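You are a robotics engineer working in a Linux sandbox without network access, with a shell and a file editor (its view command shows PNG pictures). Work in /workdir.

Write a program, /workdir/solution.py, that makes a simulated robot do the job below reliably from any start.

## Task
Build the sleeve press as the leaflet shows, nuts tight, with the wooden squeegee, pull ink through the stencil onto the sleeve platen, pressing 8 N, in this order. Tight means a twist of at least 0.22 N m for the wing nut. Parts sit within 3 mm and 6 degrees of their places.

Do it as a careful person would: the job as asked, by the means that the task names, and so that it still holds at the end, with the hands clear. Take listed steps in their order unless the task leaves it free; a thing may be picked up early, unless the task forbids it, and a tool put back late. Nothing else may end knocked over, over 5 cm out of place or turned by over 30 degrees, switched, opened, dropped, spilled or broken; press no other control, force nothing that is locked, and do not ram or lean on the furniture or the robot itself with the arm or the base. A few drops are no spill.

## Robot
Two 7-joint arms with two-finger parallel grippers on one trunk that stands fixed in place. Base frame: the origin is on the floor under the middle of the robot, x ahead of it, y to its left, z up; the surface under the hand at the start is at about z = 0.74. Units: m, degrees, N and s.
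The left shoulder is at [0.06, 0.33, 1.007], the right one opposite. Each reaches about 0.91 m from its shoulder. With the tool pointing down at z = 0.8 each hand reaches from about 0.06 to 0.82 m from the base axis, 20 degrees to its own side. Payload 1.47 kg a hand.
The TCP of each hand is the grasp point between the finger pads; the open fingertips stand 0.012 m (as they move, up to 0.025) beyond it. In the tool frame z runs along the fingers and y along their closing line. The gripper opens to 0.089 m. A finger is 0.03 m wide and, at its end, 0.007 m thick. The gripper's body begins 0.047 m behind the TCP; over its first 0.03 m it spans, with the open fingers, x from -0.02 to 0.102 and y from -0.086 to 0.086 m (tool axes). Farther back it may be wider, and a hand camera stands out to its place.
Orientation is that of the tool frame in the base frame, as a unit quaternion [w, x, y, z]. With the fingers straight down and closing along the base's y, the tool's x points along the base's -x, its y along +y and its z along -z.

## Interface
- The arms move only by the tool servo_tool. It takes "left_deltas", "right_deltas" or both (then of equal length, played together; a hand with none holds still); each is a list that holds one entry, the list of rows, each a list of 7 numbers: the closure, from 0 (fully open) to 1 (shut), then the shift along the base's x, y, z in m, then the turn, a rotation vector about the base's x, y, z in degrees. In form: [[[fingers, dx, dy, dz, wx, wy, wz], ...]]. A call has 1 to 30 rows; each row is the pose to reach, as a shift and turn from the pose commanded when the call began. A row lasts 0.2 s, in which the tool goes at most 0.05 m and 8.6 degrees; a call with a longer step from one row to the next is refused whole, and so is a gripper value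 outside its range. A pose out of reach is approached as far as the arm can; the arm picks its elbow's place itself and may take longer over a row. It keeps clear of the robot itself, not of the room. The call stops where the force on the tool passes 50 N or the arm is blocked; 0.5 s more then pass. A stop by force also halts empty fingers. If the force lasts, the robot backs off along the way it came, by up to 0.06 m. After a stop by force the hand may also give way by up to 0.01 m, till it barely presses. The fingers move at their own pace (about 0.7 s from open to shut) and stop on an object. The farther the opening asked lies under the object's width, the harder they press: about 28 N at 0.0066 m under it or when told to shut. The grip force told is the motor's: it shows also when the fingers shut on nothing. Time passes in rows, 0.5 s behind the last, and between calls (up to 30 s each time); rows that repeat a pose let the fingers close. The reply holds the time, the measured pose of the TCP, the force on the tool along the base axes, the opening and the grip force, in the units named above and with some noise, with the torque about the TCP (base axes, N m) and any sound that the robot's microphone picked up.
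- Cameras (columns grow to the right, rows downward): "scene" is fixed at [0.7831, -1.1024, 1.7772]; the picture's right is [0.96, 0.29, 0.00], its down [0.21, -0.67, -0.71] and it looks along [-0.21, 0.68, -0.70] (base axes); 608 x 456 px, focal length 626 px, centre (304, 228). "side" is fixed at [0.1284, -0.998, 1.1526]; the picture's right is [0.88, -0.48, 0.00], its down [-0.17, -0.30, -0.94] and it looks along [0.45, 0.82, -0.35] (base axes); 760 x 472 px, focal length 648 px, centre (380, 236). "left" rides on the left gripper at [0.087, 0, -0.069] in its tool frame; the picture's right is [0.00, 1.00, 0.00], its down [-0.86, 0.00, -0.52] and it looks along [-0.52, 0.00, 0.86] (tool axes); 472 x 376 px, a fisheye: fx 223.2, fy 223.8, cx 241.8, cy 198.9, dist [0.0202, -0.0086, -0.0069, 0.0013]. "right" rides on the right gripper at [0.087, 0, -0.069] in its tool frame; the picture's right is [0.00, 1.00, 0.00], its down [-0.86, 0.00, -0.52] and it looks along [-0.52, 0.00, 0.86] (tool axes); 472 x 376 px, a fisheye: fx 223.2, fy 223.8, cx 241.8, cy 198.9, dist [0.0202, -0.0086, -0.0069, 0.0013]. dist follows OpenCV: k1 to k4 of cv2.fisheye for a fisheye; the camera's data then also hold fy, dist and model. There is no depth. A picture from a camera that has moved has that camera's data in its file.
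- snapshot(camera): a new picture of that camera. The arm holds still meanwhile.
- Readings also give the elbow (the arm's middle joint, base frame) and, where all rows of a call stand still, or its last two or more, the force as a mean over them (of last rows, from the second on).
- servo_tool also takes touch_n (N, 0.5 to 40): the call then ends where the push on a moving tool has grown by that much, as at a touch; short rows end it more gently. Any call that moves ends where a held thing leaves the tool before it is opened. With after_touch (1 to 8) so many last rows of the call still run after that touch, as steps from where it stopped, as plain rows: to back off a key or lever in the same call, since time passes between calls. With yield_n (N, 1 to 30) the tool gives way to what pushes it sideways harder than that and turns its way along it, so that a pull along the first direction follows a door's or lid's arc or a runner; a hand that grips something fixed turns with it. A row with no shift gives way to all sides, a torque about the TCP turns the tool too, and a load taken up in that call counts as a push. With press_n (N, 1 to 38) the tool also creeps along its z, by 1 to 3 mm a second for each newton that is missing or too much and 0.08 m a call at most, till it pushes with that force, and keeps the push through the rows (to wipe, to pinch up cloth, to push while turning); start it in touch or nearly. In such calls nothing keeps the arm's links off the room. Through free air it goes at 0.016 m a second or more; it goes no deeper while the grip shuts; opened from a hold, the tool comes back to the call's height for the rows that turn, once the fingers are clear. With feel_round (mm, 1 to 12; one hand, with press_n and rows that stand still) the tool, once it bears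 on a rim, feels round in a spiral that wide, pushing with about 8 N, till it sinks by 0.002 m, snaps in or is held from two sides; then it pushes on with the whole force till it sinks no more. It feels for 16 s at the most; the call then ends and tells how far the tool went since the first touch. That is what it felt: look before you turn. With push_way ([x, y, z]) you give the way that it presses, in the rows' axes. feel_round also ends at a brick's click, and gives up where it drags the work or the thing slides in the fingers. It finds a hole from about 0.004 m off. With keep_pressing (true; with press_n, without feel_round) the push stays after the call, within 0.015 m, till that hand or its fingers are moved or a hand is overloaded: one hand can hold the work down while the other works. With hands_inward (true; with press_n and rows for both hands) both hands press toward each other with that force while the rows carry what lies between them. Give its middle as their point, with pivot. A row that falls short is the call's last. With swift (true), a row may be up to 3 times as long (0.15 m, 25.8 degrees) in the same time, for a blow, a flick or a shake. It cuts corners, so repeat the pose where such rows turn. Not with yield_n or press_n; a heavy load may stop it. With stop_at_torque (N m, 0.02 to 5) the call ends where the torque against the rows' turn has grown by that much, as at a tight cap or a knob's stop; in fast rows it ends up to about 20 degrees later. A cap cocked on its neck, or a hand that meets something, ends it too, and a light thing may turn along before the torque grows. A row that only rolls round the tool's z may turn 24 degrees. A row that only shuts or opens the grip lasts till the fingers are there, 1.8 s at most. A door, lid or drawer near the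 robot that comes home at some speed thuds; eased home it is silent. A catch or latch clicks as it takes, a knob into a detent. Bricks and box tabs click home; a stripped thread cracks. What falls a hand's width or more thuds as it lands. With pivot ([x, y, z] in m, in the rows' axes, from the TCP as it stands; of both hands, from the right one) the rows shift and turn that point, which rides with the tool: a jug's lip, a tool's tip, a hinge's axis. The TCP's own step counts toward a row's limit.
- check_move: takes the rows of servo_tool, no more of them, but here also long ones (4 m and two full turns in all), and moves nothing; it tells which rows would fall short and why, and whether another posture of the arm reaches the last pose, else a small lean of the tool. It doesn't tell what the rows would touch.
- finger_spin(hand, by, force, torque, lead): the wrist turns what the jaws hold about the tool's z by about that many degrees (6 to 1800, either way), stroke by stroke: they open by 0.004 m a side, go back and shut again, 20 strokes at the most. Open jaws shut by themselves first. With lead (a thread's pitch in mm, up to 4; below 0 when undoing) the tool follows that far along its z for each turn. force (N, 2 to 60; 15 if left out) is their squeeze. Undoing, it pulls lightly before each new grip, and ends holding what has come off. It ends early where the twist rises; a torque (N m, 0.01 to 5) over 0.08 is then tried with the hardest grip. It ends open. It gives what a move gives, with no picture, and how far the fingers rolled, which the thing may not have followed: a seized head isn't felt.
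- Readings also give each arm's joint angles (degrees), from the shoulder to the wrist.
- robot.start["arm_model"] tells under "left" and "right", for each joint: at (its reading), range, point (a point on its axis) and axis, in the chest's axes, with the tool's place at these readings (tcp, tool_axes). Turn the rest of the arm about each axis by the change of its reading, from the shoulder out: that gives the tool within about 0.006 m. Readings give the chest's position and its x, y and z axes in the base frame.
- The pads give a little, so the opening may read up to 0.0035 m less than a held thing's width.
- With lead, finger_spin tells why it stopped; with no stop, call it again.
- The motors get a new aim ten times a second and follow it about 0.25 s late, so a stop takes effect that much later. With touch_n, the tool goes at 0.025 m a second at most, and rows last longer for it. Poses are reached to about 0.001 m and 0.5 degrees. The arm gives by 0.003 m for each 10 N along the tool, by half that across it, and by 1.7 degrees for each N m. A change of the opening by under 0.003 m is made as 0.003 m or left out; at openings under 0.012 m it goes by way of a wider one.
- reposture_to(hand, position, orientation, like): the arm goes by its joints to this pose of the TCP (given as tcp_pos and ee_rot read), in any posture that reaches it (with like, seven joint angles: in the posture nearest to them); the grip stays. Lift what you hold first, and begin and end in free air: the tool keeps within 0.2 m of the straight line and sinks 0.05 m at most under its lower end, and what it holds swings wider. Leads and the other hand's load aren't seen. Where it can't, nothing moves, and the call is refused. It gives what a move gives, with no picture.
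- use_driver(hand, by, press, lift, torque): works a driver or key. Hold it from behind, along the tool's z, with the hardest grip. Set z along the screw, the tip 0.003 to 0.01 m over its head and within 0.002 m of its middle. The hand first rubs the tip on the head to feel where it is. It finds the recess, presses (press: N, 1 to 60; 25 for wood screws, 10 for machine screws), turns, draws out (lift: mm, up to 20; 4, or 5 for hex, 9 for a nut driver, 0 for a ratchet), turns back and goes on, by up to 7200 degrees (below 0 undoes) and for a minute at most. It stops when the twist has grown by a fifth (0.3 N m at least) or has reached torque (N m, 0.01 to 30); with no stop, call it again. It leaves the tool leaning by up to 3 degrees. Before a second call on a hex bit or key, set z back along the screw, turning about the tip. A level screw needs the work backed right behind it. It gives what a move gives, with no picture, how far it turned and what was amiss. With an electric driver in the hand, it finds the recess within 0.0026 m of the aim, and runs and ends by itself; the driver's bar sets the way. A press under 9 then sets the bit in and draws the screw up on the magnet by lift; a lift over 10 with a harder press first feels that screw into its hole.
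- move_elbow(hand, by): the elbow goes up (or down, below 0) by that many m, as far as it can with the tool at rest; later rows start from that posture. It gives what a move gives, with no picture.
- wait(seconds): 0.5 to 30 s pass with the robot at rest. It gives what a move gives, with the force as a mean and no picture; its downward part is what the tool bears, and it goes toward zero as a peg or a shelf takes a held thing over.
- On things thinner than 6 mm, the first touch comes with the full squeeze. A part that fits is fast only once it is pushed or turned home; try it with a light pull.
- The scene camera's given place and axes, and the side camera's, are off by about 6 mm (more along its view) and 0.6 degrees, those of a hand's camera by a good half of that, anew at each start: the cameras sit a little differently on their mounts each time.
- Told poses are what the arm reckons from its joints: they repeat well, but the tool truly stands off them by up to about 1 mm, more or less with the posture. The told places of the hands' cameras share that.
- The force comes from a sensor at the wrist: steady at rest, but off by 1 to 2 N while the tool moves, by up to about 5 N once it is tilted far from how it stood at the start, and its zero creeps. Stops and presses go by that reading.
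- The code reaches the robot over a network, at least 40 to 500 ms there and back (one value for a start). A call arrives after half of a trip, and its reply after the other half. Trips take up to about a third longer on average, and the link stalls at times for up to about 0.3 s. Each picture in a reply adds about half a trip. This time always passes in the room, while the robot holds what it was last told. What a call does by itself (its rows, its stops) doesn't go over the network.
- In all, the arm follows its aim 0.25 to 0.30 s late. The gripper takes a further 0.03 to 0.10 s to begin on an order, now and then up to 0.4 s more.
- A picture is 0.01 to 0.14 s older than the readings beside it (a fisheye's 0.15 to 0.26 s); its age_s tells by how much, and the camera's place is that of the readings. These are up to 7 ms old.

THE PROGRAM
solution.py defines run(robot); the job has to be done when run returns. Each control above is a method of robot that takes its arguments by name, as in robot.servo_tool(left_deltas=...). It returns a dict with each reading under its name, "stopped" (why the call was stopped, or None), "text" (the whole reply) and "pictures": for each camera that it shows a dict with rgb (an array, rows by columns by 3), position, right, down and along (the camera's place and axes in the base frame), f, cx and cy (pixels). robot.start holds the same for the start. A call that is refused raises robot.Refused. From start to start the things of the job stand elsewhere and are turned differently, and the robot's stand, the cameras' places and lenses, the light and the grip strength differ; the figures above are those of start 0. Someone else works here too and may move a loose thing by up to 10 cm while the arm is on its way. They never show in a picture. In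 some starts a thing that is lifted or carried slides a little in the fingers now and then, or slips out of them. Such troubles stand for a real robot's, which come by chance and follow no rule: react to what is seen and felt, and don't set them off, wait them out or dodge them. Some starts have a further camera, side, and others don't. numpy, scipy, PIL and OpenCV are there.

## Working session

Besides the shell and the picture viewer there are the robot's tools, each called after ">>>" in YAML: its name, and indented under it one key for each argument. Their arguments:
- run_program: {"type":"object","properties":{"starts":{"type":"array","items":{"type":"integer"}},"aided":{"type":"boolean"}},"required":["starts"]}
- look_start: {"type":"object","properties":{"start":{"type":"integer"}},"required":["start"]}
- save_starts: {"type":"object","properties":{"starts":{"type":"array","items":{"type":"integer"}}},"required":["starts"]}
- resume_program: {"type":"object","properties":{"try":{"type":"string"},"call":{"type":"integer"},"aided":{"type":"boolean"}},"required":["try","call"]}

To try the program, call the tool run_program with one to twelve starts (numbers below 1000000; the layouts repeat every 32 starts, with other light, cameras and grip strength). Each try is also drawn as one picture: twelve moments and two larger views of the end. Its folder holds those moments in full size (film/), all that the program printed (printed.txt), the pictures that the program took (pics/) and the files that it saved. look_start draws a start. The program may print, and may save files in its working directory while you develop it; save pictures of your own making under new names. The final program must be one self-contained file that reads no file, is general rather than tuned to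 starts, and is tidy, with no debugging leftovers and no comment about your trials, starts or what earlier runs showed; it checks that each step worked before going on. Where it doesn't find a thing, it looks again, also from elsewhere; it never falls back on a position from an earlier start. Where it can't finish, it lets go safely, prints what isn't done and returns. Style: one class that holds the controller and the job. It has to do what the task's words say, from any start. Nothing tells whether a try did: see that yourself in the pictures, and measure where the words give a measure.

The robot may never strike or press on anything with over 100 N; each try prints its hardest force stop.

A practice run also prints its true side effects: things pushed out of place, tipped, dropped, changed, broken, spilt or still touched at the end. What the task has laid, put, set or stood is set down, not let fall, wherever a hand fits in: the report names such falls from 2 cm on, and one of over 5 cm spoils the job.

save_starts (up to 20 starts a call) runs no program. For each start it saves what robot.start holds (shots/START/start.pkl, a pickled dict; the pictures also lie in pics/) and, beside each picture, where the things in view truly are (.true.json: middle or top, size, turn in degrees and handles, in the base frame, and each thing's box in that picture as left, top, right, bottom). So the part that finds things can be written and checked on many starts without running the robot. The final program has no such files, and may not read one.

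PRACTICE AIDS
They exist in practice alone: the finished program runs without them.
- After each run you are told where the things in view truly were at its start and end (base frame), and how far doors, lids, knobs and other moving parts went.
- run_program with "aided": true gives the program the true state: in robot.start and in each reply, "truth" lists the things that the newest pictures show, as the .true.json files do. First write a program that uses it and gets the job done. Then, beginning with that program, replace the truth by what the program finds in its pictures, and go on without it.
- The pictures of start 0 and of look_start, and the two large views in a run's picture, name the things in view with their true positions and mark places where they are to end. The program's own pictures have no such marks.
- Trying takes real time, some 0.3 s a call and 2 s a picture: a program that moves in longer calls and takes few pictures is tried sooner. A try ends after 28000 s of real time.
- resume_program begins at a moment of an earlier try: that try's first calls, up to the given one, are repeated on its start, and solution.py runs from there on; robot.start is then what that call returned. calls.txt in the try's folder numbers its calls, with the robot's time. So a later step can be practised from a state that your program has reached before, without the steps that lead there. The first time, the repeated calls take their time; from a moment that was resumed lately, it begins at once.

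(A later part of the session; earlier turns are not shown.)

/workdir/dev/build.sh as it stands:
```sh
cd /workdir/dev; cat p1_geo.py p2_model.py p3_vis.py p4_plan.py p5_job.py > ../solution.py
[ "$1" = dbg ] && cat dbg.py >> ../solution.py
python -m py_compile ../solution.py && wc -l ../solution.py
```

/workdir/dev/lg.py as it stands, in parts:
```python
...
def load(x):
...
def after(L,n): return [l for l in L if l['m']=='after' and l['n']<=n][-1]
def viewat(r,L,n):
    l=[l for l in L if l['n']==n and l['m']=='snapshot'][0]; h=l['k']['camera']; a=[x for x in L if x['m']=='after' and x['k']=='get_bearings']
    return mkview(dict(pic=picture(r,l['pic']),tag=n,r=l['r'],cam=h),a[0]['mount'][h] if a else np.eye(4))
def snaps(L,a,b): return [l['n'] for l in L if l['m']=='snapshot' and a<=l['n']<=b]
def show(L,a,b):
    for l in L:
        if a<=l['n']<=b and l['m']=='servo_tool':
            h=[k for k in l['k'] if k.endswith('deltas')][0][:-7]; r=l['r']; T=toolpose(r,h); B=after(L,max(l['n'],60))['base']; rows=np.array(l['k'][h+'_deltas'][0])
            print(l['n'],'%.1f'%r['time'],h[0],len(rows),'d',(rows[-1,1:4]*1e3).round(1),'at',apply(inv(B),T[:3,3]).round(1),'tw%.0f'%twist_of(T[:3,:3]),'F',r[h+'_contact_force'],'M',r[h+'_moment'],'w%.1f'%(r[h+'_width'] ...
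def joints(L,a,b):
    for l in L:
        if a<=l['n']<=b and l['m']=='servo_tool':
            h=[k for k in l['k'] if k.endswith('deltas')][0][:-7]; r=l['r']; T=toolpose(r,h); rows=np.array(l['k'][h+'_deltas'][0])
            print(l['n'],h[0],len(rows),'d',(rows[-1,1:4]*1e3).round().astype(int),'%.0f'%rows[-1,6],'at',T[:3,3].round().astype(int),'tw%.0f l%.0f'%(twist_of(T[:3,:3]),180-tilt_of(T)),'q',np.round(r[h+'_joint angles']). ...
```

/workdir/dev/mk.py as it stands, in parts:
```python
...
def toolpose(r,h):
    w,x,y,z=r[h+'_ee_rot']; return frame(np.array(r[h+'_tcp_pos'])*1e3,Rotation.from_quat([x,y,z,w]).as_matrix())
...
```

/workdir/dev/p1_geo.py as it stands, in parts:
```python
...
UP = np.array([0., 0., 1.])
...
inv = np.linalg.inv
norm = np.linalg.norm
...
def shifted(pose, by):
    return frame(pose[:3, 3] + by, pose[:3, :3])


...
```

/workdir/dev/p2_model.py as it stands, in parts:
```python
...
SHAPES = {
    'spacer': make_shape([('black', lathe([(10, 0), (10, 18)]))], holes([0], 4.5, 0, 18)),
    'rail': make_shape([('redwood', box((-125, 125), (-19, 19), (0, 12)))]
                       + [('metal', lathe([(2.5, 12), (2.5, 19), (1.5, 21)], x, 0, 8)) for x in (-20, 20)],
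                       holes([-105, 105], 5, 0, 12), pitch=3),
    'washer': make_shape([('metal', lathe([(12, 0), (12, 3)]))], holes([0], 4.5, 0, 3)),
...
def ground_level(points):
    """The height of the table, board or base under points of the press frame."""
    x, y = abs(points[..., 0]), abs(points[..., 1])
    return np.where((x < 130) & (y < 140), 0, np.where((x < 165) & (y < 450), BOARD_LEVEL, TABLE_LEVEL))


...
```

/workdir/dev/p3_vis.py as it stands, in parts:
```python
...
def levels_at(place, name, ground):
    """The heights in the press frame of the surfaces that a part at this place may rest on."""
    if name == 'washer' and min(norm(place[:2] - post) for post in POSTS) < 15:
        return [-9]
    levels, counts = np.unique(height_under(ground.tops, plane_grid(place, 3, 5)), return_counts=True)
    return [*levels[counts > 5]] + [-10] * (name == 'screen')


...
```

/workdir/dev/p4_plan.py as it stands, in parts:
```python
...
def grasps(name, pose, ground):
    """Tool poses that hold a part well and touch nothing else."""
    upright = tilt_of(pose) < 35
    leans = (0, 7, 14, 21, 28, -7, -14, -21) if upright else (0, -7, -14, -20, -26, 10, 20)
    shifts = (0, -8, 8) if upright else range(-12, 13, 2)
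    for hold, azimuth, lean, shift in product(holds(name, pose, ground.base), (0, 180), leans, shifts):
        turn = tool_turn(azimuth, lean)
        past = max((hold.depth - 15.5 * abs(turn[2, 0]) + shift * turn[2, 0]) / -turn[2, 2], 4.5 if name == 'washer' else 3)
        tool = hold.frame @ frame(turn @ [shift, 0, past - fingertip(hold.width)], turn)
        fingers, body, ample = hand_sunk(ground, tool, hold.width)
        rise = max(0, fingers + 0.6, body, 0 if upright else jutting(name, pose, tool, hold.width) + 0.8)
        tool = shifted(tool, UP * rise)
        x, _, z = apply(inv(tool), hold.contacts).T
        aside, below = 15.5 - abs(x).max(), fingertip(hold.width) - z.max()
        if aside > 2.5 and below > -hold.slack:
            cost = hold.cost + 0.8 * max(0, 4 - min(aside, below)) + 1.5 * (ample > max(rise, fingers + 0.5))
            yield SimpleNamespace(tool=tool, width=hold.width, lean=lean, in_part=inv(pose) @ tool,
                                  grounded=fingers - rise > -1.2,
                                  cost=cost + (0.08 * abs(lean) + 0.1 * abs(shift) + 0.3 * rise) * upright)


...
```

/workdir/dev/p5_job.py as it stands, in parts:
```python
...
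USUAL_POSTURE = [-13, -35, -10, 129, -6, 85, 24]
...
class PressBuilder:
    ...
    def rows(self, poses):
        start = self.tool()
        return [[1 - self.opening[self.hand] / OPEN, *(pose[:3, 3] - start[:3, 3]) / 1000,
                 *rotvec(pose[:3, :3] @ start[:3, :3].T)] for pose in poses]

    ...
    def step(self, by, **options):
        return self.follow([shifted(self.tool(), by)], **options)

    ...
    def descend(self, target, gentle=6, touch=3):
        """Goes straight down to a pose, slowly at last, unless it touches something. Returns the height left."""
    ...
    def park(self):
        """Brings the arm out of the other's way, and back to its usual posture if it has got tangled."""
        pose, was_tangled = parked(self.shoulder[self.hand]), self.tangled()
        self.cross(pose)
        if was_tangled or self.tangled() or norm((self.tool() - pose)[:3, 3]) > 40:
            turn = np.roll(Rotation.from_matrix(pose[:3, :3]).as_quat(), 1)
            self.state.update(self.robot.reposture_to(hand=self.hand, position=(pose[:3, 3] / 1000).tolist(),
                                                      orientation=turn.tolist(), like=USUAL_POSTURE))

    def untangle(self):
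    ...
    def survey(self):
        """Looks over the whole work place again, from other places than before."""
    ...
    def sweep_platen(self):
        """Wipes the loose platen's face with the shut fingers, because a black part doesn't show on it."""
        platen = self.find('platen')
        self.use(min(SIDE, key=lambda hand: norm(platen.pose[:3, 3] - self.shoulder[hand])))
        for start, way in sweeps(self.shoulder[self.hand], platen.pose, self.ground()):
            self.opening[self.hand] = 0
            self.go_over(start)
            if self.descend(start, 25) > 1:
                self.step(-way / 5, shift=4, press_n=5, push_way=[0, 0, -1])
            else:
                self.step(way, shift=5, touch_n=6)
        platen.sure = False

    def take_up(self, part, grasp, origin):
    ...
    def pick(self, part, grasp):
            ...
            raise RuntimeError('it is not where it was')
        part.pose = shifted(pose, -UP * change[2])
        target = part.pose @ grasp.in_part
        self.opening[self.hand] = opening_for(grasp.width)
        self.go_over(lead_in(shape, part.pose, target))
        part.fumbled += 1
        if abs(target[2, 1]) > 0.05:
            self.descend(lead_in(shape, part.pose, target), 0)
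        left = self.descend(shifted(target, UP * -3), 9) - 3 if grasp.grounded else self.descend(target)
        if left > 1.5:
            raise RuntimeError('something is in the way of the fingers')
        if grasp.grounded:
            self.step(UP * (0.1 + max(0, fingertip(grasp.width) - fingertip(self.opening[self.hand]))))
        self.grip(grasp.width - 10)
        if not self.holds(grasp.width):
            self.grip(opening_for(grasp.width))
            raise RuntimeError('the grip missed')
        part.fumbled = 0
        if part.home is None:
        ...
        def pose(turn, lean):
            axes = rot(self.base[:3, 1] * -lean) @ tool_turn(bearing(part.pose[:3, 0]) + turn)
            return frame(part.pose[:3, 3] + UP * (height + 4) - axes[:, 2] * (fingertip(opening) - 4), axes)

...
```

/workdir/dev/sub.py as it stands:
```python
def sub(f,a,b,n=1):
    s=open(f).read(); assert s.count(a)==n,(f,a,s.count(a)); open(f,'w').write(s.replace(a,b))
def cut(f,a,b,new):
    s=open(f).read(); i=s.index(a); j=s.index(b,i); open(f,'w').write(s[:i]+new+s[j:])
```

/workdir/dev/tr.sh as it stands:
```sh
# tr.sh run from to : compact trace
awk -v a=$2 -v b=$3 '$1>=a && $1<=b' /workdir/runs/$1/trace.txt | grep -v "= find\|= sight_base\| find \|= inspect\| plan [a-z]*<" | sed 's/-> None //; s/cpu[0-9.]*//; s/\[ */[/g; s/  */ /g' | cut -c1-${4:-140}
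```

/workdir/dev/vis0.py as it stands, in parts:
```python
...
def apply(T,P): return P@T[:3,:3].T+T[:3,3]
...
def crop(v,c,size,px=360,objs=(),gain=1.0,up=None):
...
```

```bash
cd /workdir/dev && python -c "
from lg import *
r,L=load('036_start391'); joints(L,336,352)" | cut -c1-150; bash tr.sh 036_start391 545 590 150 | grep -v "refine fitted\|genexpr" | head -20; echo; bash tr.sh 036_start474 250 330 170 | grep -v "refine fitted\|genexpr" | head -40
```

```text
336 r 4 d [-30  63   0] -0 at [ 433 -144  868] tw25 l1 q [143, 3, -116, 136, 3, 46, 0] e [95, -297, 1301]  
338 r 1 d [ 15 -31   0] 2 at [ 449 -175  868] tw26 l1 q [140, 2, -118, 136, 2, 46, -6] e [99, -302, 1301]  
339 r 2 d [  0   0 -74] 0 at [ 448 -175  795] tw27 l1 q [145, -15, -124, 138, -24, 36, 13] e [172, -355, 1282]  
340 r 7 d [ 0  0 -7] -0 at [ 449 -176  788] tw26 l1 q [146, -17, -125, 138, -25, 36, 14] e [179, -359, 1278]  
341 r 2 d [0 0 0] 0 at [ 448 -176  788] tw26 l1 q [146, -17, -125, 138, -25, 36, 14] e [179, -359, 1278]  
342 r 5 d [ 0  0 43] 0 at [ 449 -176  831] tw26 l1 q [139, -8, -118, 137, -11, 41, 4] e [138, -336, 1294]  
343 r 8 d [226  96  47] -26 at [675 -80 878] tw0 l0 q [175, -54, -131, 66, -39, 76, 40] e [320, -314, 1152]  
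344 r 14 d [-345 -390  204] -45 at [ 330 -470 1082] tw-45 l0 q [112, 40, -153, 128, 17, 89, -2] e [25, -180, 1262]  
346 r 11 d [ 118  294 -250] 71 at [ 449 -176  832] tw26 l1 q [94, 11, -72, 137, 15, 41, -16] e [105, -256, 1292]  
347 r 1 d [  0   0 -38] 0 at [ 448 -175  794] tw26 l1 q [84, 18, -60, 138, 26, 36, -23] e [118, -220, 1277]  
348 r 9 d [ 0  0 -9] -0 at [ 448 -176  788] tw26 l1 q [82, 19, -58, 138, 27, 36, -24] e [122, -215, 1275]  the force on the tool changed by as muc 
349 r 2 d [0 0 0] 0 at [ 448 -176  788] tw26 l1 q [82, 19, -58, 138, 27, 36, -24] e [122, -215, 1275]  
350 r 6 d [ 0  0 80] 0 at [ 449 -176  868] tw26 l1 q [99, -4, -77, 135, -6, 47, 0] e [112, -331, 1300]  
351 r 5 d [-107    6   -1] 6 at [ 342 -170  867] tw32 l0 q [80, -30, -51, 153, -31, 51, 22] e [81, -454, 1277]  
 548.0 #332 locate nut ['<-122.0 -236.4 -17.9|1> 0.74+0.53']
 548.0 #333 = plan -> plan(grasp(right w3 l0 g0) fit><105.0 -105.0 76.3|0> c0.0) F [0.2 0.3 0.4] M-0.03 w88.7 
 548.0 #333 pick nut<-122.0 -236.4 -17.9|1> t1 grasp(right w3 l0 g0)
 552.3 #337 refine pick moved [-0.2 0.1 -0.4] turn [0. -0. 1.2] sup 0.58 vs wing nut [1.3 0.1 -0.3] t0
 559.0 #340 = descend <-122.0 -235.7 18.4|1> -> 0.1 F [0.2 0.1 -0.1] M-0.01 w13.7 <-121.7 -235.9 18.5|1>
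 560.2 #341 = grip -7 F [0.2 0. -0.2] M-0.01 w3.6 <-121.8 -235.9 18.4|1>
 564.0 #343 park
 567.4 #345 REFUSED reposture_to it found no way there; nothing moved
 567.4 #345 !! park it found no way there; nothing moved
 567.4 #345 SETBACK nut it found no way there; nothing moved
 575.0 #348 = descend <-121.8 -235.9 15.4|1> 9 -> 2.8 F [0.3 0. 0.1] M-0.01 w3.6 <-121.8 -235.8 18.2|1>
 576.2 #349 = grip 14 F [0.2 0.1 0.3] M0.00 w14.0 <-121.8 -235.9 18.2|1>
 578.2 #350 untangle
 578.2 #350 inspect nut<-122.5 -236.3 -18.1|1> t1
 583.2 #356 locate nut ['<-122.3 -235.9 -17.9|1> 0.73+0.53']
 583.2 #357 = plan -> plan(grasp(right w3 l0 g0) fit><105.0 -105.0 76.3|0> c1.0) F [0.1 0.1 -0.2] M-0.01 w88.7 
 583.2 #357 pick nut<-122.3 -235.9 -17.9|1> t1 grasp(right w3 l0 g0)
 587.6 #361 refine pick moved [-0.1 -0.3 -0.9] turn [0. 0. 0.8] sup 0.58 vs wing nut [-0. 0. -0.8] t0

 251.9 #143 insert <105.0 -2.8 46.4|7> 26 3
 254.3 #145 = descend <105.0 -2.8 84.7|7> 0 -> 0.1 F [-0.4 0.1 -1. ] M0.00 w38.1 <105.0 -2.8 84.8|7>
 262.0 #149 = sink 813.8 [-0.3 -0.1 -1.1] -> 838.0 F [0.2 0. 0.5] M0.04 w38.1 <104.7 -3.2 68.1|7>
 265.8 #151 = feel_round <104.7 -3.2 68.1|7> 1.3 1.8 -> False F [-0.8 -0.8 2.4] M-0.07 w38.1 <104.9 -3.5 66.9|7>
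 271.9 #153 = sink 813.8 [-0.3 -0.1 -1.1] -> 817.9 F [-0.1 0.3 0.4] M0.01 w38.1 <105.2 -2.2 48.0|7>
 273.1 #154 = grip 47 F [-0.2 -0.2 -0.3] M0.00 w47.3 <105.1 -2.3 48.0|7>
 273.1 #154 confirm rail<105.0 -0.0 18.0|0> t0
 277.4 #159 refine confirm moved [0.4 1.2 -1.2] turn [-1.6 3.2 -1. ] sup 0.25 vs register rail [-0.3 28.5 -10.8] t13
 277.4 #159 inspect rail<105.0 -0.0 18.0|0> t0
 284.1 #165 locate rail ['<105.5 -28.6 28.2|13> 0.76+0.75']
 284.1 #165 refine close_look moved [0.5 4.4 4.5] turn [-7.7 0.8 -0. ] sup 0.37 vs register rail [-0.2 31.7 -5.1] t13
 284.1 #165 !! confirm it does not sit in its place
 284.1 #165 SETBACK rail it does not sit in its place
 284.1 #165 untangle
 284.1 #165 park
 289.9 #167 = plan -> plan(grasp(left w38 l0 g0) fit><105.0 20.0 44.7|0> c1.0) F [-0.1 -0.5 0.1] M-0.01 w88.7 
 289.9 #167 pick rail<105.5 -28.6 28.2|13> t13 grasp(left w38 l0 g0)
 297.3 #171 refine pick moved [0.8 -0.6 0.8] turn [0.1 0. -0.1] sup 0.68 vs register rail [0.6 0.5 1.1] t13
 302.9 #174 = descend <105.9 -3.8 49.7|13> -> -0.1 F [-0.1 0.1 0.1] M0.00 w47.3 <105.9 -4.4 49.6|13>
 304.1 #175 = grip 28 F [-0.1 0. 0.3] M-0.01 w38.1 <106.2 -4.2 49.6|13>
 310.2 #180 insert <105.0 19.6 44.6|0> 26 3
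 312.5 #182 = descend <105.0 19.6 82.9|0> 0 -> -1.1 F [-0.2 0.1 -1. ] M0.00 w38.1 <105.0 19.3 81.8|0>
 318.2 #185 = sink 812.0 [-0.2 0.4 -0.8] -> 840.9 F [-0.2 0.1 0.1] M-0.02 w38.1 <105.5 19.4 71.0|0>
 319.1 #186 = feel_round <105.5 19.4 71.0|0> 2.1 1.8 -> False F [-0.7 0.4 -1.1] M-0.08 w38.1 <104.5 20.2 69.7|0>
 323.6 #188 = sink 812.0 [-0.2 0.4 -0.8] -> 827.3 F [-0.9 0.1 0.1] M-0.08 w38.1 <104.4 19.7 57.4|0>
```

```bash
cd /workdir/dev && bash tr.sh 036_start467 505 705 170 | grep -v "refine fitted\|genexpr\|untangle\|!!" | head -60; echo; bash tr.sh 036_start479 316 500 170 | grep -v "refine fitted\|genexpr\|untangle\|!!" | head -50
```

```text
 507.7 #285 = descend <-74.1 -102.2 30.4|10> 10 -> 0.1 F [-0.4 0.7 -0.5] M-0.04 w9.2 <-73.8 -102.5 30.5|10>
 509.0 #286 = grip 19 F [-0.4 0.7 -0.3] M-0.03 w18.3 <-73.9 -102.4 30.4|10>
 510.7 #287 inspect nut<-65.0 -91.8 5.4|90> t90
 516.5 #293 locate nut ['<-63.3 -91.4 8.0|90> 0.85+0.57']
 516.5 #294 = plan -> plan(grasp(right w38 l0 g1) stage><-35.3 -89.5 32.9|69> c5.4) F [-0.2 0.8 -0.4] M-0.01 w88.3 
 516.5 #294 pick nut<-63.3 -91.4 8.0|90> t90 grasp(right w38 l0 g1)
 523.2 #298 refine pick moved [-0.4 -0.6 -0.8] turn [-0. 0. -0.2] sup 0.63 vs wing nut [-1.1 -0.1 -0.1] t90
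 530.9 #301 = descend <-52.8 -115.1 22.3|0> 9 -> 0.5 F [-0.1 0.8 -0.5] M0.00 w46.8 <-52.2 -115.6 22.8|0>
 533.8 #303 = grip 28 F [1.2 0.8 5.9] M0.00 w28.4 <-49.9 -113.7 28.9|1>
 536.0 #304 = grip 47 F [-0.3 0.7 -0.5] M-0.01 w47.2 <-51.2 -114.0 29.0|0>
 536.0 #304 SETBACK nut the grip missed
 537.8 #305 inspect nut<-63.6 -92.0 8.0|90> t90
 547.3 #312 locate nut ['<-66.3 -93.1 8.0|90> 0.85+0.60']
 547.3 #313 = plan -> plan(grasp(right w38 l0 g1) stage><-33.7 -71.8 25.3|69> c5.1) F [-0.2 0.9 -0.4] M-0.01 w88.3 
 547.3 #313 pick nut<-66.3 -93.1 8.0|90> t90 grasp(right w38 l0 g1)
 554.7 #317 refine pick moved [-0.7 0.1 -1.4] turn [0. 0. -0.5] sup 0.66 vs wing nut [-1.7 -0.2 -0.6] t90
 564.1 #320 = descend <-59.8 -109.0 22.3|0> 9 -> -0.5 F [-0.4 1. -0.3] M-0.01 w47.2 <-59.5 -108.4 21.8|0>
 566.7 #322 = grip 28 F [-1.1 0.9 8.7] M-0.01 w28.0 <-58.0 -107.5 28.6|1>
 568.0 #323 = grip 47 F [-0.4 0.9 -0.3] M-0.01 w47.2 <-60.0 -109.0 22.6|0>
 568.0 #323 SETBACK nut the grip missed
 569.8 #324 inspect nut<-66.9 -93.0 8.0|90> t90
 577.1 #330 locate nut ['<-67.5 -93.1 8.0|90> 0.83+0.58']
 577.1 #331 = plan -> plan(grasp(right w38 l0 g1) stage><-34.0 -71.2 27.2|69> c5.1) F [-0.4 1.1 -0.1] M0.00 w88.3 
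 577.1 #331 pick nut<-67.5 -93.1 8.0|90> t90 grasp(right w38 l0 g1)
 583.9 #335 refine pick moved [-0.3 -0.2 -0.9] turn [0. 0. -1.9] sup 0.61 vs wing nut [-1.1 -0.3 -0.2] t90
 591.2 #338 = descend <-59.4 -110.9 22.3|0> 9 -> 0.5 F [-0.4 1.2 -0.1] M-0.01 w46.8 <-59.8 -110.7 22.8|0>
 594.3 #340 = grip 28 F [0.3 1.6 7. ] M-0.02 w26.7 <-58.6 -109.3 28.6|0>
 596.5 #341 = grip 47 F [-0.3 1. 0. ] M-0.01 w46.3 <-58.9 -109.1 29.7|0>
 596.5 #341 SETBACK nut the grip missed
 598.2 #342 survey
 611.9 #351 park
 628.7 #360 take_stock [8]
 628.7 #360 locate screen ['<35.4 355.3 -9.9|0> 0.83+0.60', '<331.9 481.9 -10.0|0> 0.00+0.15']
 628.7 #360 locate platen ['<-121.9 -207.2 -18.0|0> 0.93+0.76']
 628.7 #360 locate squeegee ['<39.7 209.1 -18.0|0> 0.86+0.52', '<-38.6 238.1 57.0|0> 0.17+0.22', '<9.2 250.5 -18.0|0> 0.12+0.23']
 628.7 #360 locate riser ['<-1.2 -296.0 -18.0|0> 0.97+0.70']
 628.7 #360 locate pad ['<-145.8 399.3 -3.0|90> 0.96+0.89', '<-107.0 341.4 -3.0|90> 0.92+0.89', '<25.4 315.0 5.7|90> 0.33+0.23']
 628.7 #360 locate fork ['<-29.5 209.9 -10.0|90> 0.93+0.68', '<-36.0 332.6 -9.3|0> 0.44+0.41', '<-35.5 378.1 -9.3|0> 0.42+0.42']
 628.7 #360 locate nut ['<-65.7 -98.8 10.5|73> 0.78+0.60', '<-37.8 -453.3 -18.4|63> 0.78+0.57', '<111.6 12.1 40.8|89> 0.57+0.49']
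 628.7 #360 inspect nut<-37.8 -453.3 -18.4|63> t117
 628.7 #360 park
 664.0 #367 locate nut ['<-37.3 -453.2 -18.3|63> 0.81+0.69']
 664.0 #367 nudge nut<-37.3 -453.2 -18.3|63> t117 ns
 675.7 #371 = descend <-40.6 -429.1 7.5|0> 8 -> 1.1 F [-0.5 0.9 -0.2] M-0.01 w0.0 <-40.8 -429.3 8.6|0>
 675.7 #371 SETBACK nut it lies awkwardly
 677.6 #372 inspect nut<-37.3 -453.2 -18.3|63> t117
 684.8 #378 locate nut ['<-37.4 -453.3 -18.4|64> 0.81+0.68']
 684.8 #379 check right hand would fall short: row 6, 7, 8 (row 6: joint 1 at its end (1 is at the shoulder); short by 0.034 m and 5.0 degrees; another posture of the a
 684.8 #380 check right hand would fall short: row 8, 9, 10 (row 8: joint 1 at its end (1 is at the shoulder); short by 0.059 m and 17.0 degrees; another posture of the
 684.8 #381 = plan -> plan(grasp(right w10 l0 g0) stage><-60.4 -31.4 35.4|0> c20.0) F [-0.5 0.9 -0.3] M0.00 w88.8 
 684.8 #381 pick nut<-37.4 -453.3 -18.4|64> t116 grasp(right w10 l0 g0)
 691.2 #385 refine pick moved [-0.4 0.5 -1.8] turn [-0. -0. 0.1] sup 0.76 vs wing nut [-1. 1.6 0. ] t119
 697.2 #387 = descend <-43.8 -471.4 14.8|26> 0 -> -0.1 F [-0.8 1. -0.3] M-0.10 w18.8 <-44.0 -471.1 14.7|26>
 700.3 #389 = descend <-41.4 -467.2 5.1|26> -> 0.2 F [-0.7 0.9 -0.1] M-0.10 w18.8 <-41.6 -467.4 5.3|26>
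 701.8 #390 = grip 0 F [-0.7 0.9 -0.2] M-0.09 w9.2 <-41.4 -467.4 4.4|26>
 703.5 #391 set_down <-60.4 -31.4 35.4|0>
 704.2 #392 SETBACK nut stopped in row 1 (right hand): the held thing left the tool; the commanded pose is now the measured one

 316.4 #147 comb spacer?
 327.2 #154 locate spacer ['<120.5 -209.9 -18.0|0> 0.97+0.82', '<122.4 -212.3 -5.9|0> 0.89+0.43']
 327.2 #154 inspect spacer<120.5 -209.9 -18.0|0> t0
 335.2 #160 locate spacer ['<120.8 -210.2 -5.9|0> 0.87+0.45']
 335.2 #161 = plan -> plan(grasp(right w20 l7 g0) fit><102.7 103.7 30.2|7> c0.6) F [0.1 -0.3 -0.4] M0.01 w88.8 
 335.2 #161 pick spacer<120.8 -210.2 -5.9|0> t0 grasp(right w20 l7 g0)
 341.7 #165 refine pick moved [0.1 -0.1 0.5] turn [-0. -0. -0.2] sup 0.49 vs rail spacer [-0.4 0.1 12.3] t180
 349.6 #168 = descend <118.3 -209.7 24.3|7> -> -0.0 F [0.1 0. -0.1] M0.01 w28.9 <118.6 -209.7 24.3|7>
 351.0 #169 = grip 10 F [-0.1 0.2 2.2] M0.02 w9.6 <119.2 -209.5 26.0|7>
 352.6 #170 = grip 29 F [0.2 -0.2 -0.5] M0.02 w28.9 <118.8 -210.0 24.1|7>
 352.6 #170 SETBACK spacer the grip missed
 354.6 #171 inspect spacer<120.9 -210.3 -5.9|0> t0
 361.5 #177 locate spacer ['<121.2 -211.1 -5.9|0> 0.86+0.45']
 361.5 #178 = plan -> plan(grasp(right w20 l7 g0) fit><102.5 104.3 30.2|7> c0.7) F [0.1 -0.1 -0.5] M0.02 w88.8 
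 361.5 #178 pick spacer<121.2 -211.1 -5.9|0> t0 grasp(right w20 l7 g0)
 368.2 #182 refine pick moved [-0. -0. 0.4] turn [-0. -0. -0.1] sup 0.45 vs rail spacer [-0.1 0.2 12.2] t180
 375.9 #185 = descend <118.6 -210.6 24.3|7> -> 0.3 F [0.3 -0.1 0.1] M0.02 w28.9 <118.9 -210.6 24.6|7>
 377.3 #186 = grip 10 F [0.1 -0.2 2.3] M0.03 w9.6 <119.0 -210.2 25.7|7>
 378.7 #187 = grip 29 F [0.2 -0.1 -0.5] M0.02 w28.9 <119.0 -210.3 24.5|7>
 378.7 #187 SETBACK spacer the grip missed
 380.7 #188 inspect spacer<121.2 -211.2 -5.9|0> t0
 387.2 #194 locate spacer ['<120.7 -212.5 -5.9|0> 0.86+0.44']
 387.2 #195 = plan -> plan(grasp(right w20 l7 g0) fit><103.2 103.2 30.2|7> c0.8) F [0.2 0. -0.2] M0.01 w88.4 
 387.2 #195 pick spacer<120.7 -212.5 -5.9|0> t0 grasp(right w20 l7 g0)
 394.2 #199 refine pick moved [0. -0.2 0.2] turn [0. -0. -0.1] sup 0.47 vs rail spacer [-0.5 0.7 12. ] t180
 401.5 #202 = descend <118.8 -214.3 24.3|7> -> -0.1 F [0.1 -0.2 -0.2] M0.03 w29.6 <119.3 -214.1 24.2|7>
 403.2 #203 = grip 10 F [0.1 0.7 2.2] M0.02 w10.4 <118.9 -214.3 25.8|7>
 404.6 #204 = grip 29 F [0. -0.1 -0.4] M0.02 w29.6 <118.8 -214.2 24.6|7>
 404.6 #204 SETBACK spacer the grip missed
 406.4 #205 survey
 421.6 #213 park
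 439.3 #222 take_stock [8]
 439.3 #222 locate screen ['<35.6 355.7 -9.9|0> 0.86+0.66', '<347.3 469.7 -10.0|0> 0.00+0.20']
 439.3 #222 locate rail ['<139.2 -306.2 -18.0|0> 0.88+0.86']
 439.3 #222 locate platen ['<-1.1 -208.1 -18.0|0> 0.96+0.85']
 439.3 #222 locate squeegee ['<-144.4 335.0 -18.0|0> 0.89+0.69', '<-27.9 286.7 57.0|0> 0.29+0.31']
 439.3 #222 locate riser ['<-33.7 -444.3 -18.0|0> 0.94+0.82']
 439.3 #222 locate pad ['<-63.0 189.8 -3.0|90> 0.92+0.87', '<-181.7 410.6 -15.0|90> 0.88+0.88', '<10.5 414.8 5.8|90> 0.32+0.35']
 439.3 #222 locate fork ['<-58.1 232.7 -10.0|90> 0.96+0.72', '<-42.4 378.2 -1.2|90> 0.49+0.50', '<-6.9 404.4 8.1|0> 0.35+0.57']
 439.3 #222 locate spacer ['<121.1 -210.6 -18.0|0> 0.92+0.83', '<-76.4 156.9 -8.0|90> 0.07+0.47', '<-68.4 164.8 -26.8|4> 0.07+0.29']
 439.3 #222 locate washer ['<59.4 -365.3 -9.0|0> 0.86+0.61', '<59.4 -421.2 -9.0|0> 0.87+0.60', '<-150.4 -363.2 -18.0|0> 0.51+0.55']
 439.3 #222 locate nut ['<-51.8 -282.5 -9.8|89> 0.87+0.66', '<-130.9 -363.9 -10.0|89> 0.79+0.71', '<-170.1 -583.9 -21.7|88> 0.43+0.38']
 439.3 #222 inspect spacer<121.1 -210.6 -18.0|0> t0
 439.3 #222 park
 474.6 #229 locate spacer ['<120.4 -210.6 -18.0|0> 0.92+0.85', '<116.6 -203.2 4.1|90> 0.73+0.32']
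 474.6 #229 nudge spacer<120.4 -210.6 -18.0|0> t0 ns
 484.2 #233 = descend <145.5 -196.1 19.6|0> 8 -> 0.1 F [0.1 -0.1 -0.1] M0.02 w0.0 <145.7 -196.3 19.8|0>
 486.4 #234 SETBACK spacer it lies awkwardly
 488.5 #235 inspect spacer<120.4 -210.6 -18.0|0> t0
 495.2 #241 locate spacer ['<101.4 -222.5 -18.0|0> 0.86+0.92']
```

```bash
cd /workdir/dev && cat > t65.py <<'E'
from lg import *
import sys
r,L=load(sys.argv[1]); rows=[]
for n in map(int,sys.argv[3:]):
    a=after(L,n); P=min((p for p in a['parts'] if p['name']==sys.argv[2] and p['pose'] is not None),key=lambda p:norm(p['pose'][:3,3]-toolpose([l for l in L if l['n']==n-1 and 'r' in l][0]['r'],a['hand'])[:3,3]))['pose']; S=SHAPES[sys.argv[2]]; c=apply(P,S.centre)
    print(n,(inv(a['base'])@P)[:3].round(2).tolist())
    rows.append(np.hstack([crop(viewat(r,L,k),c,60,240,o,1.5) for k in snaps(L,n-7,n)[-3:] for o in ((),[(S,P)])]))
cv2.imwrite('/workdir/view/a.png',np.vstack(rows))
E
python t65.py 036_start467 nut 293 312 330; python -c "
from lg import *
r,L=load('036_start467'); show(L,299,304); print([l['r']['text'] for l in L if l['n']==303 and 'r' in l][0][:900]); print([t for l in L if l['n']==312 and 'r' in l for t in l['r']['truth'] if 'nut' in t['name']])"
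```

```text
293 [[0.85, -0.3, 0.43, -63.29], [0.4, -0.15, -0.9, -91.41], [0.34, 0.94, -0.0, 8.01]]
312 [[0.86, -0.3, 0.41, -66.35], [0.39, -0.13, -0.91, -93.14], [0.32, 0.95, 0.01, 7.98]]
330 [[0.85, -0.29, 0.45, -67.55], [0.43, -0.14, -0.89, -93.14], [0.32, 0.95, 0.01, 7.98]]
299 525.0 r 1 d [-32.2 -15.4  -0.1] at [ -53.1 -115.    97.6] tw-65 F [-0.3, 0.7, -0.6] M [-0.1, -0.05, -0.01] w46.8 q7 110  []
300 528.3 r 2 d [  0.3  -0.1 -66.3] at [ -52.9 -114.7   30.6] tw-65 F [-0.4, 0.6, -0.4] M [-0.1, -0.06, -0.01] w46.8 q7 114  []
301 530.9 r 9 d [ 0.1 -0.4 -8.3] at [ -52.2 -115.6   22.8] tw-65 F [-0.1, 0.8, -0.5] M [-0.12, -0.03, 0.0] w46.8 q7 114  []
302 531.8 r 1 d [0.  0.  1.1] at [ -52.3 -115.4   24. ] tw-65 F [-0.3, 0.8, -0.5] M [-0.12, -0.05, -0.01] w46.8 q7 114  []
303 533.8 r 2 d [0. 0. 0.] at [ -49.9 -113.7   28.9] tw-65 F [1.2, 0.8, 5.9] M [-0.13, 0.06, 0.0] w28.4 q7 114  []
304 536.0 r 2 d [0. 0. 0.] at [ -51.2 -114.    29. ] tw-65 F [-0.3, 0.7, -0.5] M [-0.1, -0.05, -0.01] w47.2 q7 114  []
time: 533.8
left_tcp_pos: [0.3301, 0.4697, 1.0818]
left_ee_rot: [-0.004, 0.923, 0.384, -0.002]
left_contact_force: [0.1, -0.1, -0.4]
left_mean force: [-0.03, 0.12, -0.26]
left_moment: [0.01, 0.03, -0.01]
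left_width: 0.0888
left_grip_force: 0.1
left_joint angles: [-30.8, -33.7, 2.7, 128.4, 1.1, 85.4, 16.5]
left_elbow: [-0.0411, 0.2669, 1.2798]
right_tcp_pos: [0.5713, -0.1047, 0.7996]
right_ee_rot: [-0.005, 0.844, -0.536, -0.001]
right_contact_force: [1.2, 0.8, 5.9]
right_mean force: [-0.16, 0.78, 5.53]
right_moment: [-0.13, 0.06, 0.0]
right_width: 0.0284
right_grip_force: 0.0
right_joint angles: [160.7, -41.3, -130.1, 104.9, -39.1, 52.3, 113.5]
right_elbow: [0.2799, -0.3641, 1.2049]
right joints allow a turn about the tool's z of: [70.0, -300.0]
chest position: [-0.0001, -0.0001, 1.0069]
chest axes: [[1.0, 0.0, 0.0001], [0.0, 1.0, 0.0], [-0.0001, 0.0, 1.0]]
[{'name': 'wing nut', 'centre': [0.56, -0.093, 0.778], 'size': [0.038, 0.016, 0.02], 'yaw': 24.0, 'tilt': 90, 'foot_top_z': [0.764, 0.791]}, {'name': 'wing nut', 'centre': [0.58, -0.453, 0.746], 'size': [0.038, 0.016, 0.02], 'yaw': -31.0, 'tilt': 119, 'foot_top_z': [0.735, 0.758]}]
```

View /workdir/view/a.png

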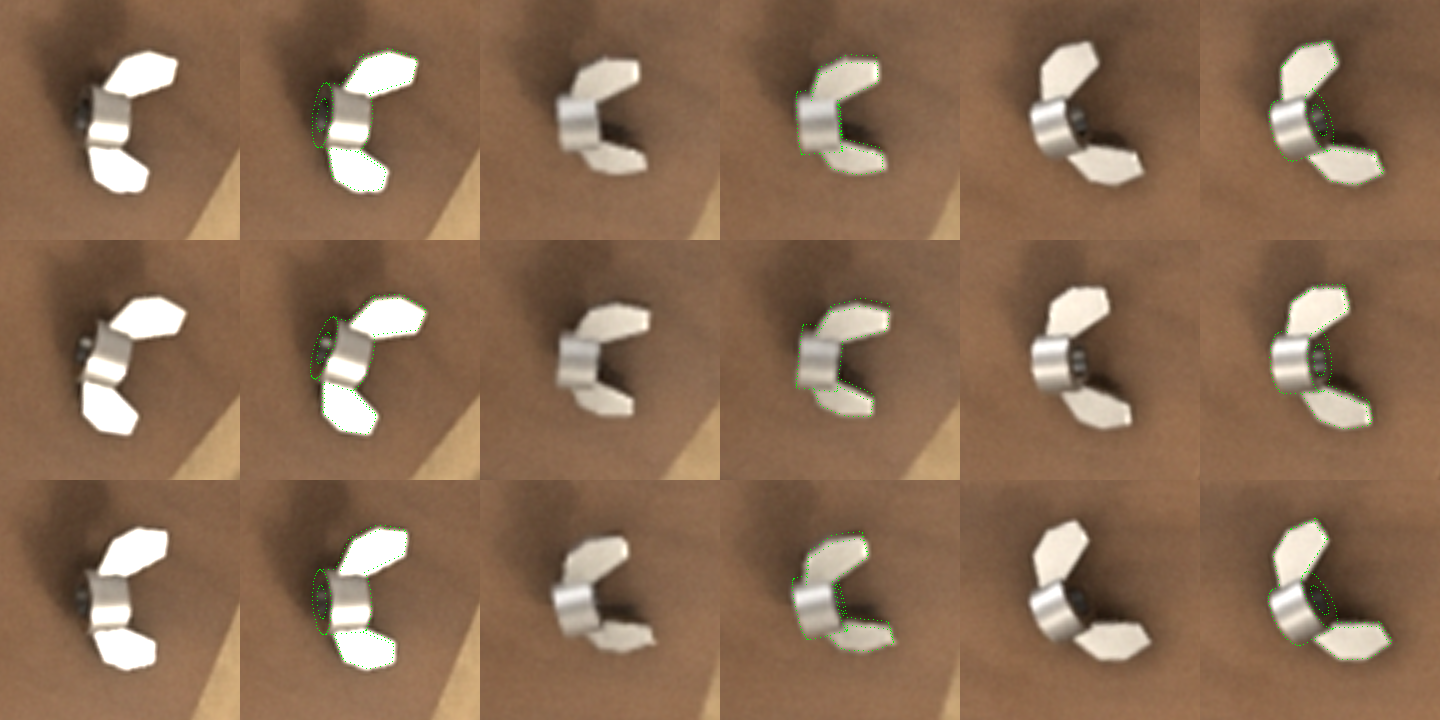

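```bash
cd /workdir/dev && cat > t66.py <<'E'
from lg import *
import re,sys
res=[]
for d in sorted(glob.glob('/workdir/runs/03[0356]_start*')):
    r,L=load(d.split('/')[-1]); T=open(d+'/trace.txt').read().split('\n'); by={l['n']:l for l in L if 'r' in l}
    for i,l in enumerate(T):
        m=re.search(r'pick (\w+)<.*grasp\((\w+) w(\d+) l(-?\d+) g1',l)
        if not m: continue
        blk=[x for x in T[i+1:i+9] if 'refine' not in x]; D=[x for x in blk if re.search(r'= descend <.*> 9 ->',x)]; G=[x for x in blk if '= grip' in x]
        if not D or not G: continue
        n=int(re.search(r'#(\d+)',D[0])[1]); left=float(re.search(r'-> (-?[\d.]+)',D[0])[1]); w=float(re.search(r' w([\d.]+)',G[0])[1])
        res.append((m[1],int(m[3]),bool(by[n]['r']['stopped']),left,w>int(m[3])-5 and w<int(m[3])+2.5))
for key in sorted({x[:2] for x in res}):
    for t in (True,False):
        a=[x for x in res if x[:2]==key and x[2]==t]
        if a: print(key,'touch' if t else 'no touch',len(a),'ok',sum(x[4] for x in a),'left ok',np.percentile([x[3] for x in a if x[4]] or [99],[0,25,50,75,100]).round(1),'left miss',[x[3] for x in a if not x[4]])
E
python t66.py
```

```text
('fork', 23) touch 1 ok 1 left ok [1.7 1.7 1.7 1.7 1.7] left miss []
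('fork', 58) touch 2 ok 2 left ok [-0.3 -0.2 -0.1  0.   0.1] left miss []
('fork', 58) no touch 9 ok 9 left ok [-0.3  0.1  0.4  0.5  0.8] left miss []
('nut', 3) touch 2 ok 2 left ok [2.7 2.7 2.8 2.8 2.8] left miss []
('nut', 3) no touch 1 ok 1 left ok [0.9 0.9 0.9 0.9 0.9] left miss []
('nut', 10) touch 9 ok 9 left ok [1.2 1.6 1.9 1.9 2.5] left miss []
('nut', 10) no touch 6 ok 6 left ok [0.2 0.5 0.8 1.  1.3] left miss []
('nut', 38) touch 61 ok 60 left ok [0.  1.  1.2 1.4 2. ] left miss [1.3]
('nut', 38) no touch 38 ok 33 left ok [-0.4  0.9  1.   1.2  1.6] left miss [1.2, 0.6, 0.5, -0.5, 0.5]
('pad', 30) touch 1 ok 1 left ok [1.4 1.4 1.4 1.4 1.4] left miss []
('pad', 30) no touch 3 ok 3 left ok [-0.4 -0.2  0.   0.   0.1] left miss []
('rail', 38) touch 4 ok 4 left ok [1.1 1.2 1.6 1.8 1.8] left miss []
('rail', 38) no touch 9 ok 9 left ok [0.6 0.6 0.8 0.9 1.4] left miss []
('riser', 36) touch 1 ok 1 left ok [1.1 1.1 1.1 1.1 1.1] left miss []
('spacer', 18) touch 1 ok 1 left ok [1.8 1.8 1.8 1.8 1.8] left miss []
('spacer', 20) touch 1 ok 1 left ok [2. 2. 2. 2. 2.] left miss []
('spacer', 20) no touch 3 ok 3 left ok [0.  0.  0.1 0.2 0.4] left miss []
('washer', 24) touch 12 ok 12 left ok [1.2 1.7 1.9 2.  2.1] left miss []
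('washer', 24) no touch 3 ok 3 left ok [1.3 1.3 1.3 1.6 2. ] left miss []
```

```bash
cd /workdir/dev && python - <<'E'
from sub import *
f='p5_job.py'
sub(f,'''        left = self.descend(shifted(target, UP * -3), 9) - 3 if grasp.grounded else self.descend(target)
        if left > 1.5:
''','''        beyond = grasp.grounded * (5 if part.name == 'nut' else 3)
        if self.descend(shifted(target, UP * -beyond), 6 + beyond) > 1.5 + beyond:
''')
sub(f,'''                self.step(way, shift=5, touch_n=6)
        platen.sure = False
''','''                self.step(way, shift=5, touch_n=6)
        self.survey()
''')
sub(f,'''            self.state.update(self.robot.reposture_to(hand=self.hand, position=(pose[:3, 3] / 1000).tolist(),
                                                      orientation=turn.tolist(), like=USUAL_POSTURE))
''','''            with suppress(self.robot.Refused):
                self.state.update(self.robot.reposture_to(hand=self.hand, position=(pose[:3, 3] / 1000).tolist(),
                                                          orientation=turn.tolist(), like=USUAL_POSTURE))
''')
sub('p1_geo.py','import re\n','import re\nfrom contextlib import suppress\n')
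sub('p3_vis.py',"return [*levels[counts > 5]] + [-10] * (name == 'screen')","return [*{*levels[counts > 5], float(ground_level(place))}] + [-10] * (name == 'screen')")
sub('p4_plan.py','''        past = max((hold.depth - 15.5 * abs(turn[2, 0]) + shift * turn[2, 0]) / -turn[2, 2], 4.5 if name == 'washer' else 3)
''','''        past = (hold.depth - 15.5 * abs(turn[2, 0]) + shift * turn[2, 0]) / -turn[2, 2]
        past = max(past, 4.5 if name == 'washer' else 3)
''')
E
cat t51.py | head -40; awk 'length>120{print FILENAME": "FNR}' p[1-5]_*.py
```

```text
# close-look regression on logged inspections: t51.py runs out [half]
import lg, glob, sys, re, time, inspect as I
from lg import *
NEW='ground' in I.signature(locate).parameters; out={}
D=sorted(sum((glob.glob(f'/workdir/runs/{x}_*') for x in sys.argv[1].split(',')),[]))
for d in D[int(sys.argv[3])::2]:
    r,L=load(d.split('/')[-1]); tr=open(d+'/trace.txt').read()
    for m in re.finditer(r'#(\d+) +inspect (\w+)<(\S+) (\S+) (\S+)\|[^\n]*\n[^\n]*#(\d+) +locate',tr):
        n0,name,n1=int(m[1]),m[2],int(m[6]); a=after(L,n0); B=a['base']; V=[viewat(r,L,n) for n in snaps(L,n0+1,n1)]
        if len(V)!=3: continue
        c=apply(B,[float(m[k]) for k in(3,4,5)]); P=[p for p in a['parts'] if p['pose'] is not None]
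        me=min((p for p in P if p['name']==name),key=lambda p:norm(p['pose'][:3,3]-c),default=None)
        others=[(SHAPES[p['name']],p['pose']) for p in P if p is not me]; t0=time.process_time()
        F=locate(name,V,height_maps(B,frame((290,0,-30)),others),c,130) if NEW else locate(name,V,B,others,c,130)
        F=sorted(F,key=lambda f:norm(f.centre-c)/500-f.merit); T=[t for v in V for t in v.truth if t['name'].endswith(name)]
        if not F or not T: out[d[-3:],n1,name]=None; continue
        f=F[0]; t=min(T,key=lambda t:norm(f.centre-np.array(t['centre'])*1e3))
        out[d[-3:],n1,name]=(round(f.agreement,2),round(f.support,2),round(norm(f.centre-np.array(t['centre'])*1e3),1),round(tilt_of(f.pose)),t.get('tilt'),round(time.process_time()-t0,1))
pickle.dump(out,open(f'/tmp/{sys.argv[2]}{sys.argv[3]}.pkl','wb'))
```

```bash
cd /workdir/dev && (timeout 550 python t51.py 035,036 new 0 & timeout 550 python t51.py 035,036 new 1; wait); python - <<'E'
import pickle,numpy as np
d={**pickle.load(open('/tmp/new0.pkl','rb')),**pickle.load(open('/tmp/new1.pkl','rb'))}
print(len(d),'mean cpu',np.mean([v[-1] for v in d.values() if v]))
for k,v in d.items():
    if v is None or v[2]>2.5 or v[0]+v[1]<1.1 or (v[4] is not None and min(abs(v[3]-v[4]),abs(180-v[3]-v[4]))>10): print(k,v and [float(x) if x is not None else x for x in v])
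E
```

```text
4 mean cpu nan
('475', 400, 'nut') None
('482', 87, 'spacer') None
('486', 101, 'spacer') None
('481', 88, 'spacer') None
numpy/_core/fromnumeric.py:3860: RuntimeWarning: Mean of empty slice.
  return _methods._mean(a, axis=axis, dtype=dtype,
numpy/_core/_methods.py:144: RuntimeWarning: invalid value encountered in scalar divide
  ret = ret.dtype.type(ret / rcount)
```

```bash
cd /workdir/dev && sed -i "s#tr=open(d+'/trace.txt').read()#tr=''.join(x for x in open(d+'/trace.txt') if ' refine ' not in x and ' park' not in x)#" t51.py && cat > t52b.py <<'E'
import pickle,numpy as np,sys
x=sys.argv[1]; d={**pickle.load(open(f'/tmp/{x}0.pkl','rb')),**pickle.load(open(f'/tmp/{x}1.pkl','rb'))}
print(len(d),'mean cpu',np.mean([v[-1] for v in d.values() if v]))
for k,v in d.items():
    if v is None or v[2]>2.5 or v[0]+v[1]<1.1 or (v[4] is not None and min(abs(v[3]-v[4]),abs(180-v[3]-v[4]))>10): print(k,v and [float(x) if x is not None else x for x in v])
E
(timeout 560 python t51.py 035,036 new 0 & timeout 560 python t51.py 035,036 new 1; wait); python t52b.py new
```

```text
426 mean cpu 1.1154028436018957
('475', 95, 'spacer') [0.76, 0.55, 1.6, 122.0, 90.0, 0.5]
('475', 400, 'nut') None
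('480', 88, 'spacer') [0.03, 0.66, 1.1, 0.0, 0.0, 0.6]
('482', 87, 'spacer') None
('486', 101, 'spacer') None
('467', 400, 'nut') [0.49, 0.59, 1.2, 1.0, 0.0, 1.0]
('467', 406, 'nut') [0.5, 0.59, 1.3, 1.0, 0.0, 1.0]
('479', 87, 'spacer') [0.0, 0.4, 79.9, 90.0, 0.0, 0.5]
('481', 88, 'spacer') None
('497', 445, 'nut') [0.49, 0.53, 1.1, 8.0, 0.0, 0.7]
```

```bash
cd /workdir/dev && bash build.sh && (python -m pyflakes ../solution.py 2>&1 | head) ; grep -n "open(\|truth\|/workdir" ../solution.py; cp ../solution.py final_037.txt
```

```text
1848 ../solution.py
python3.13: No module named pyflakes
```

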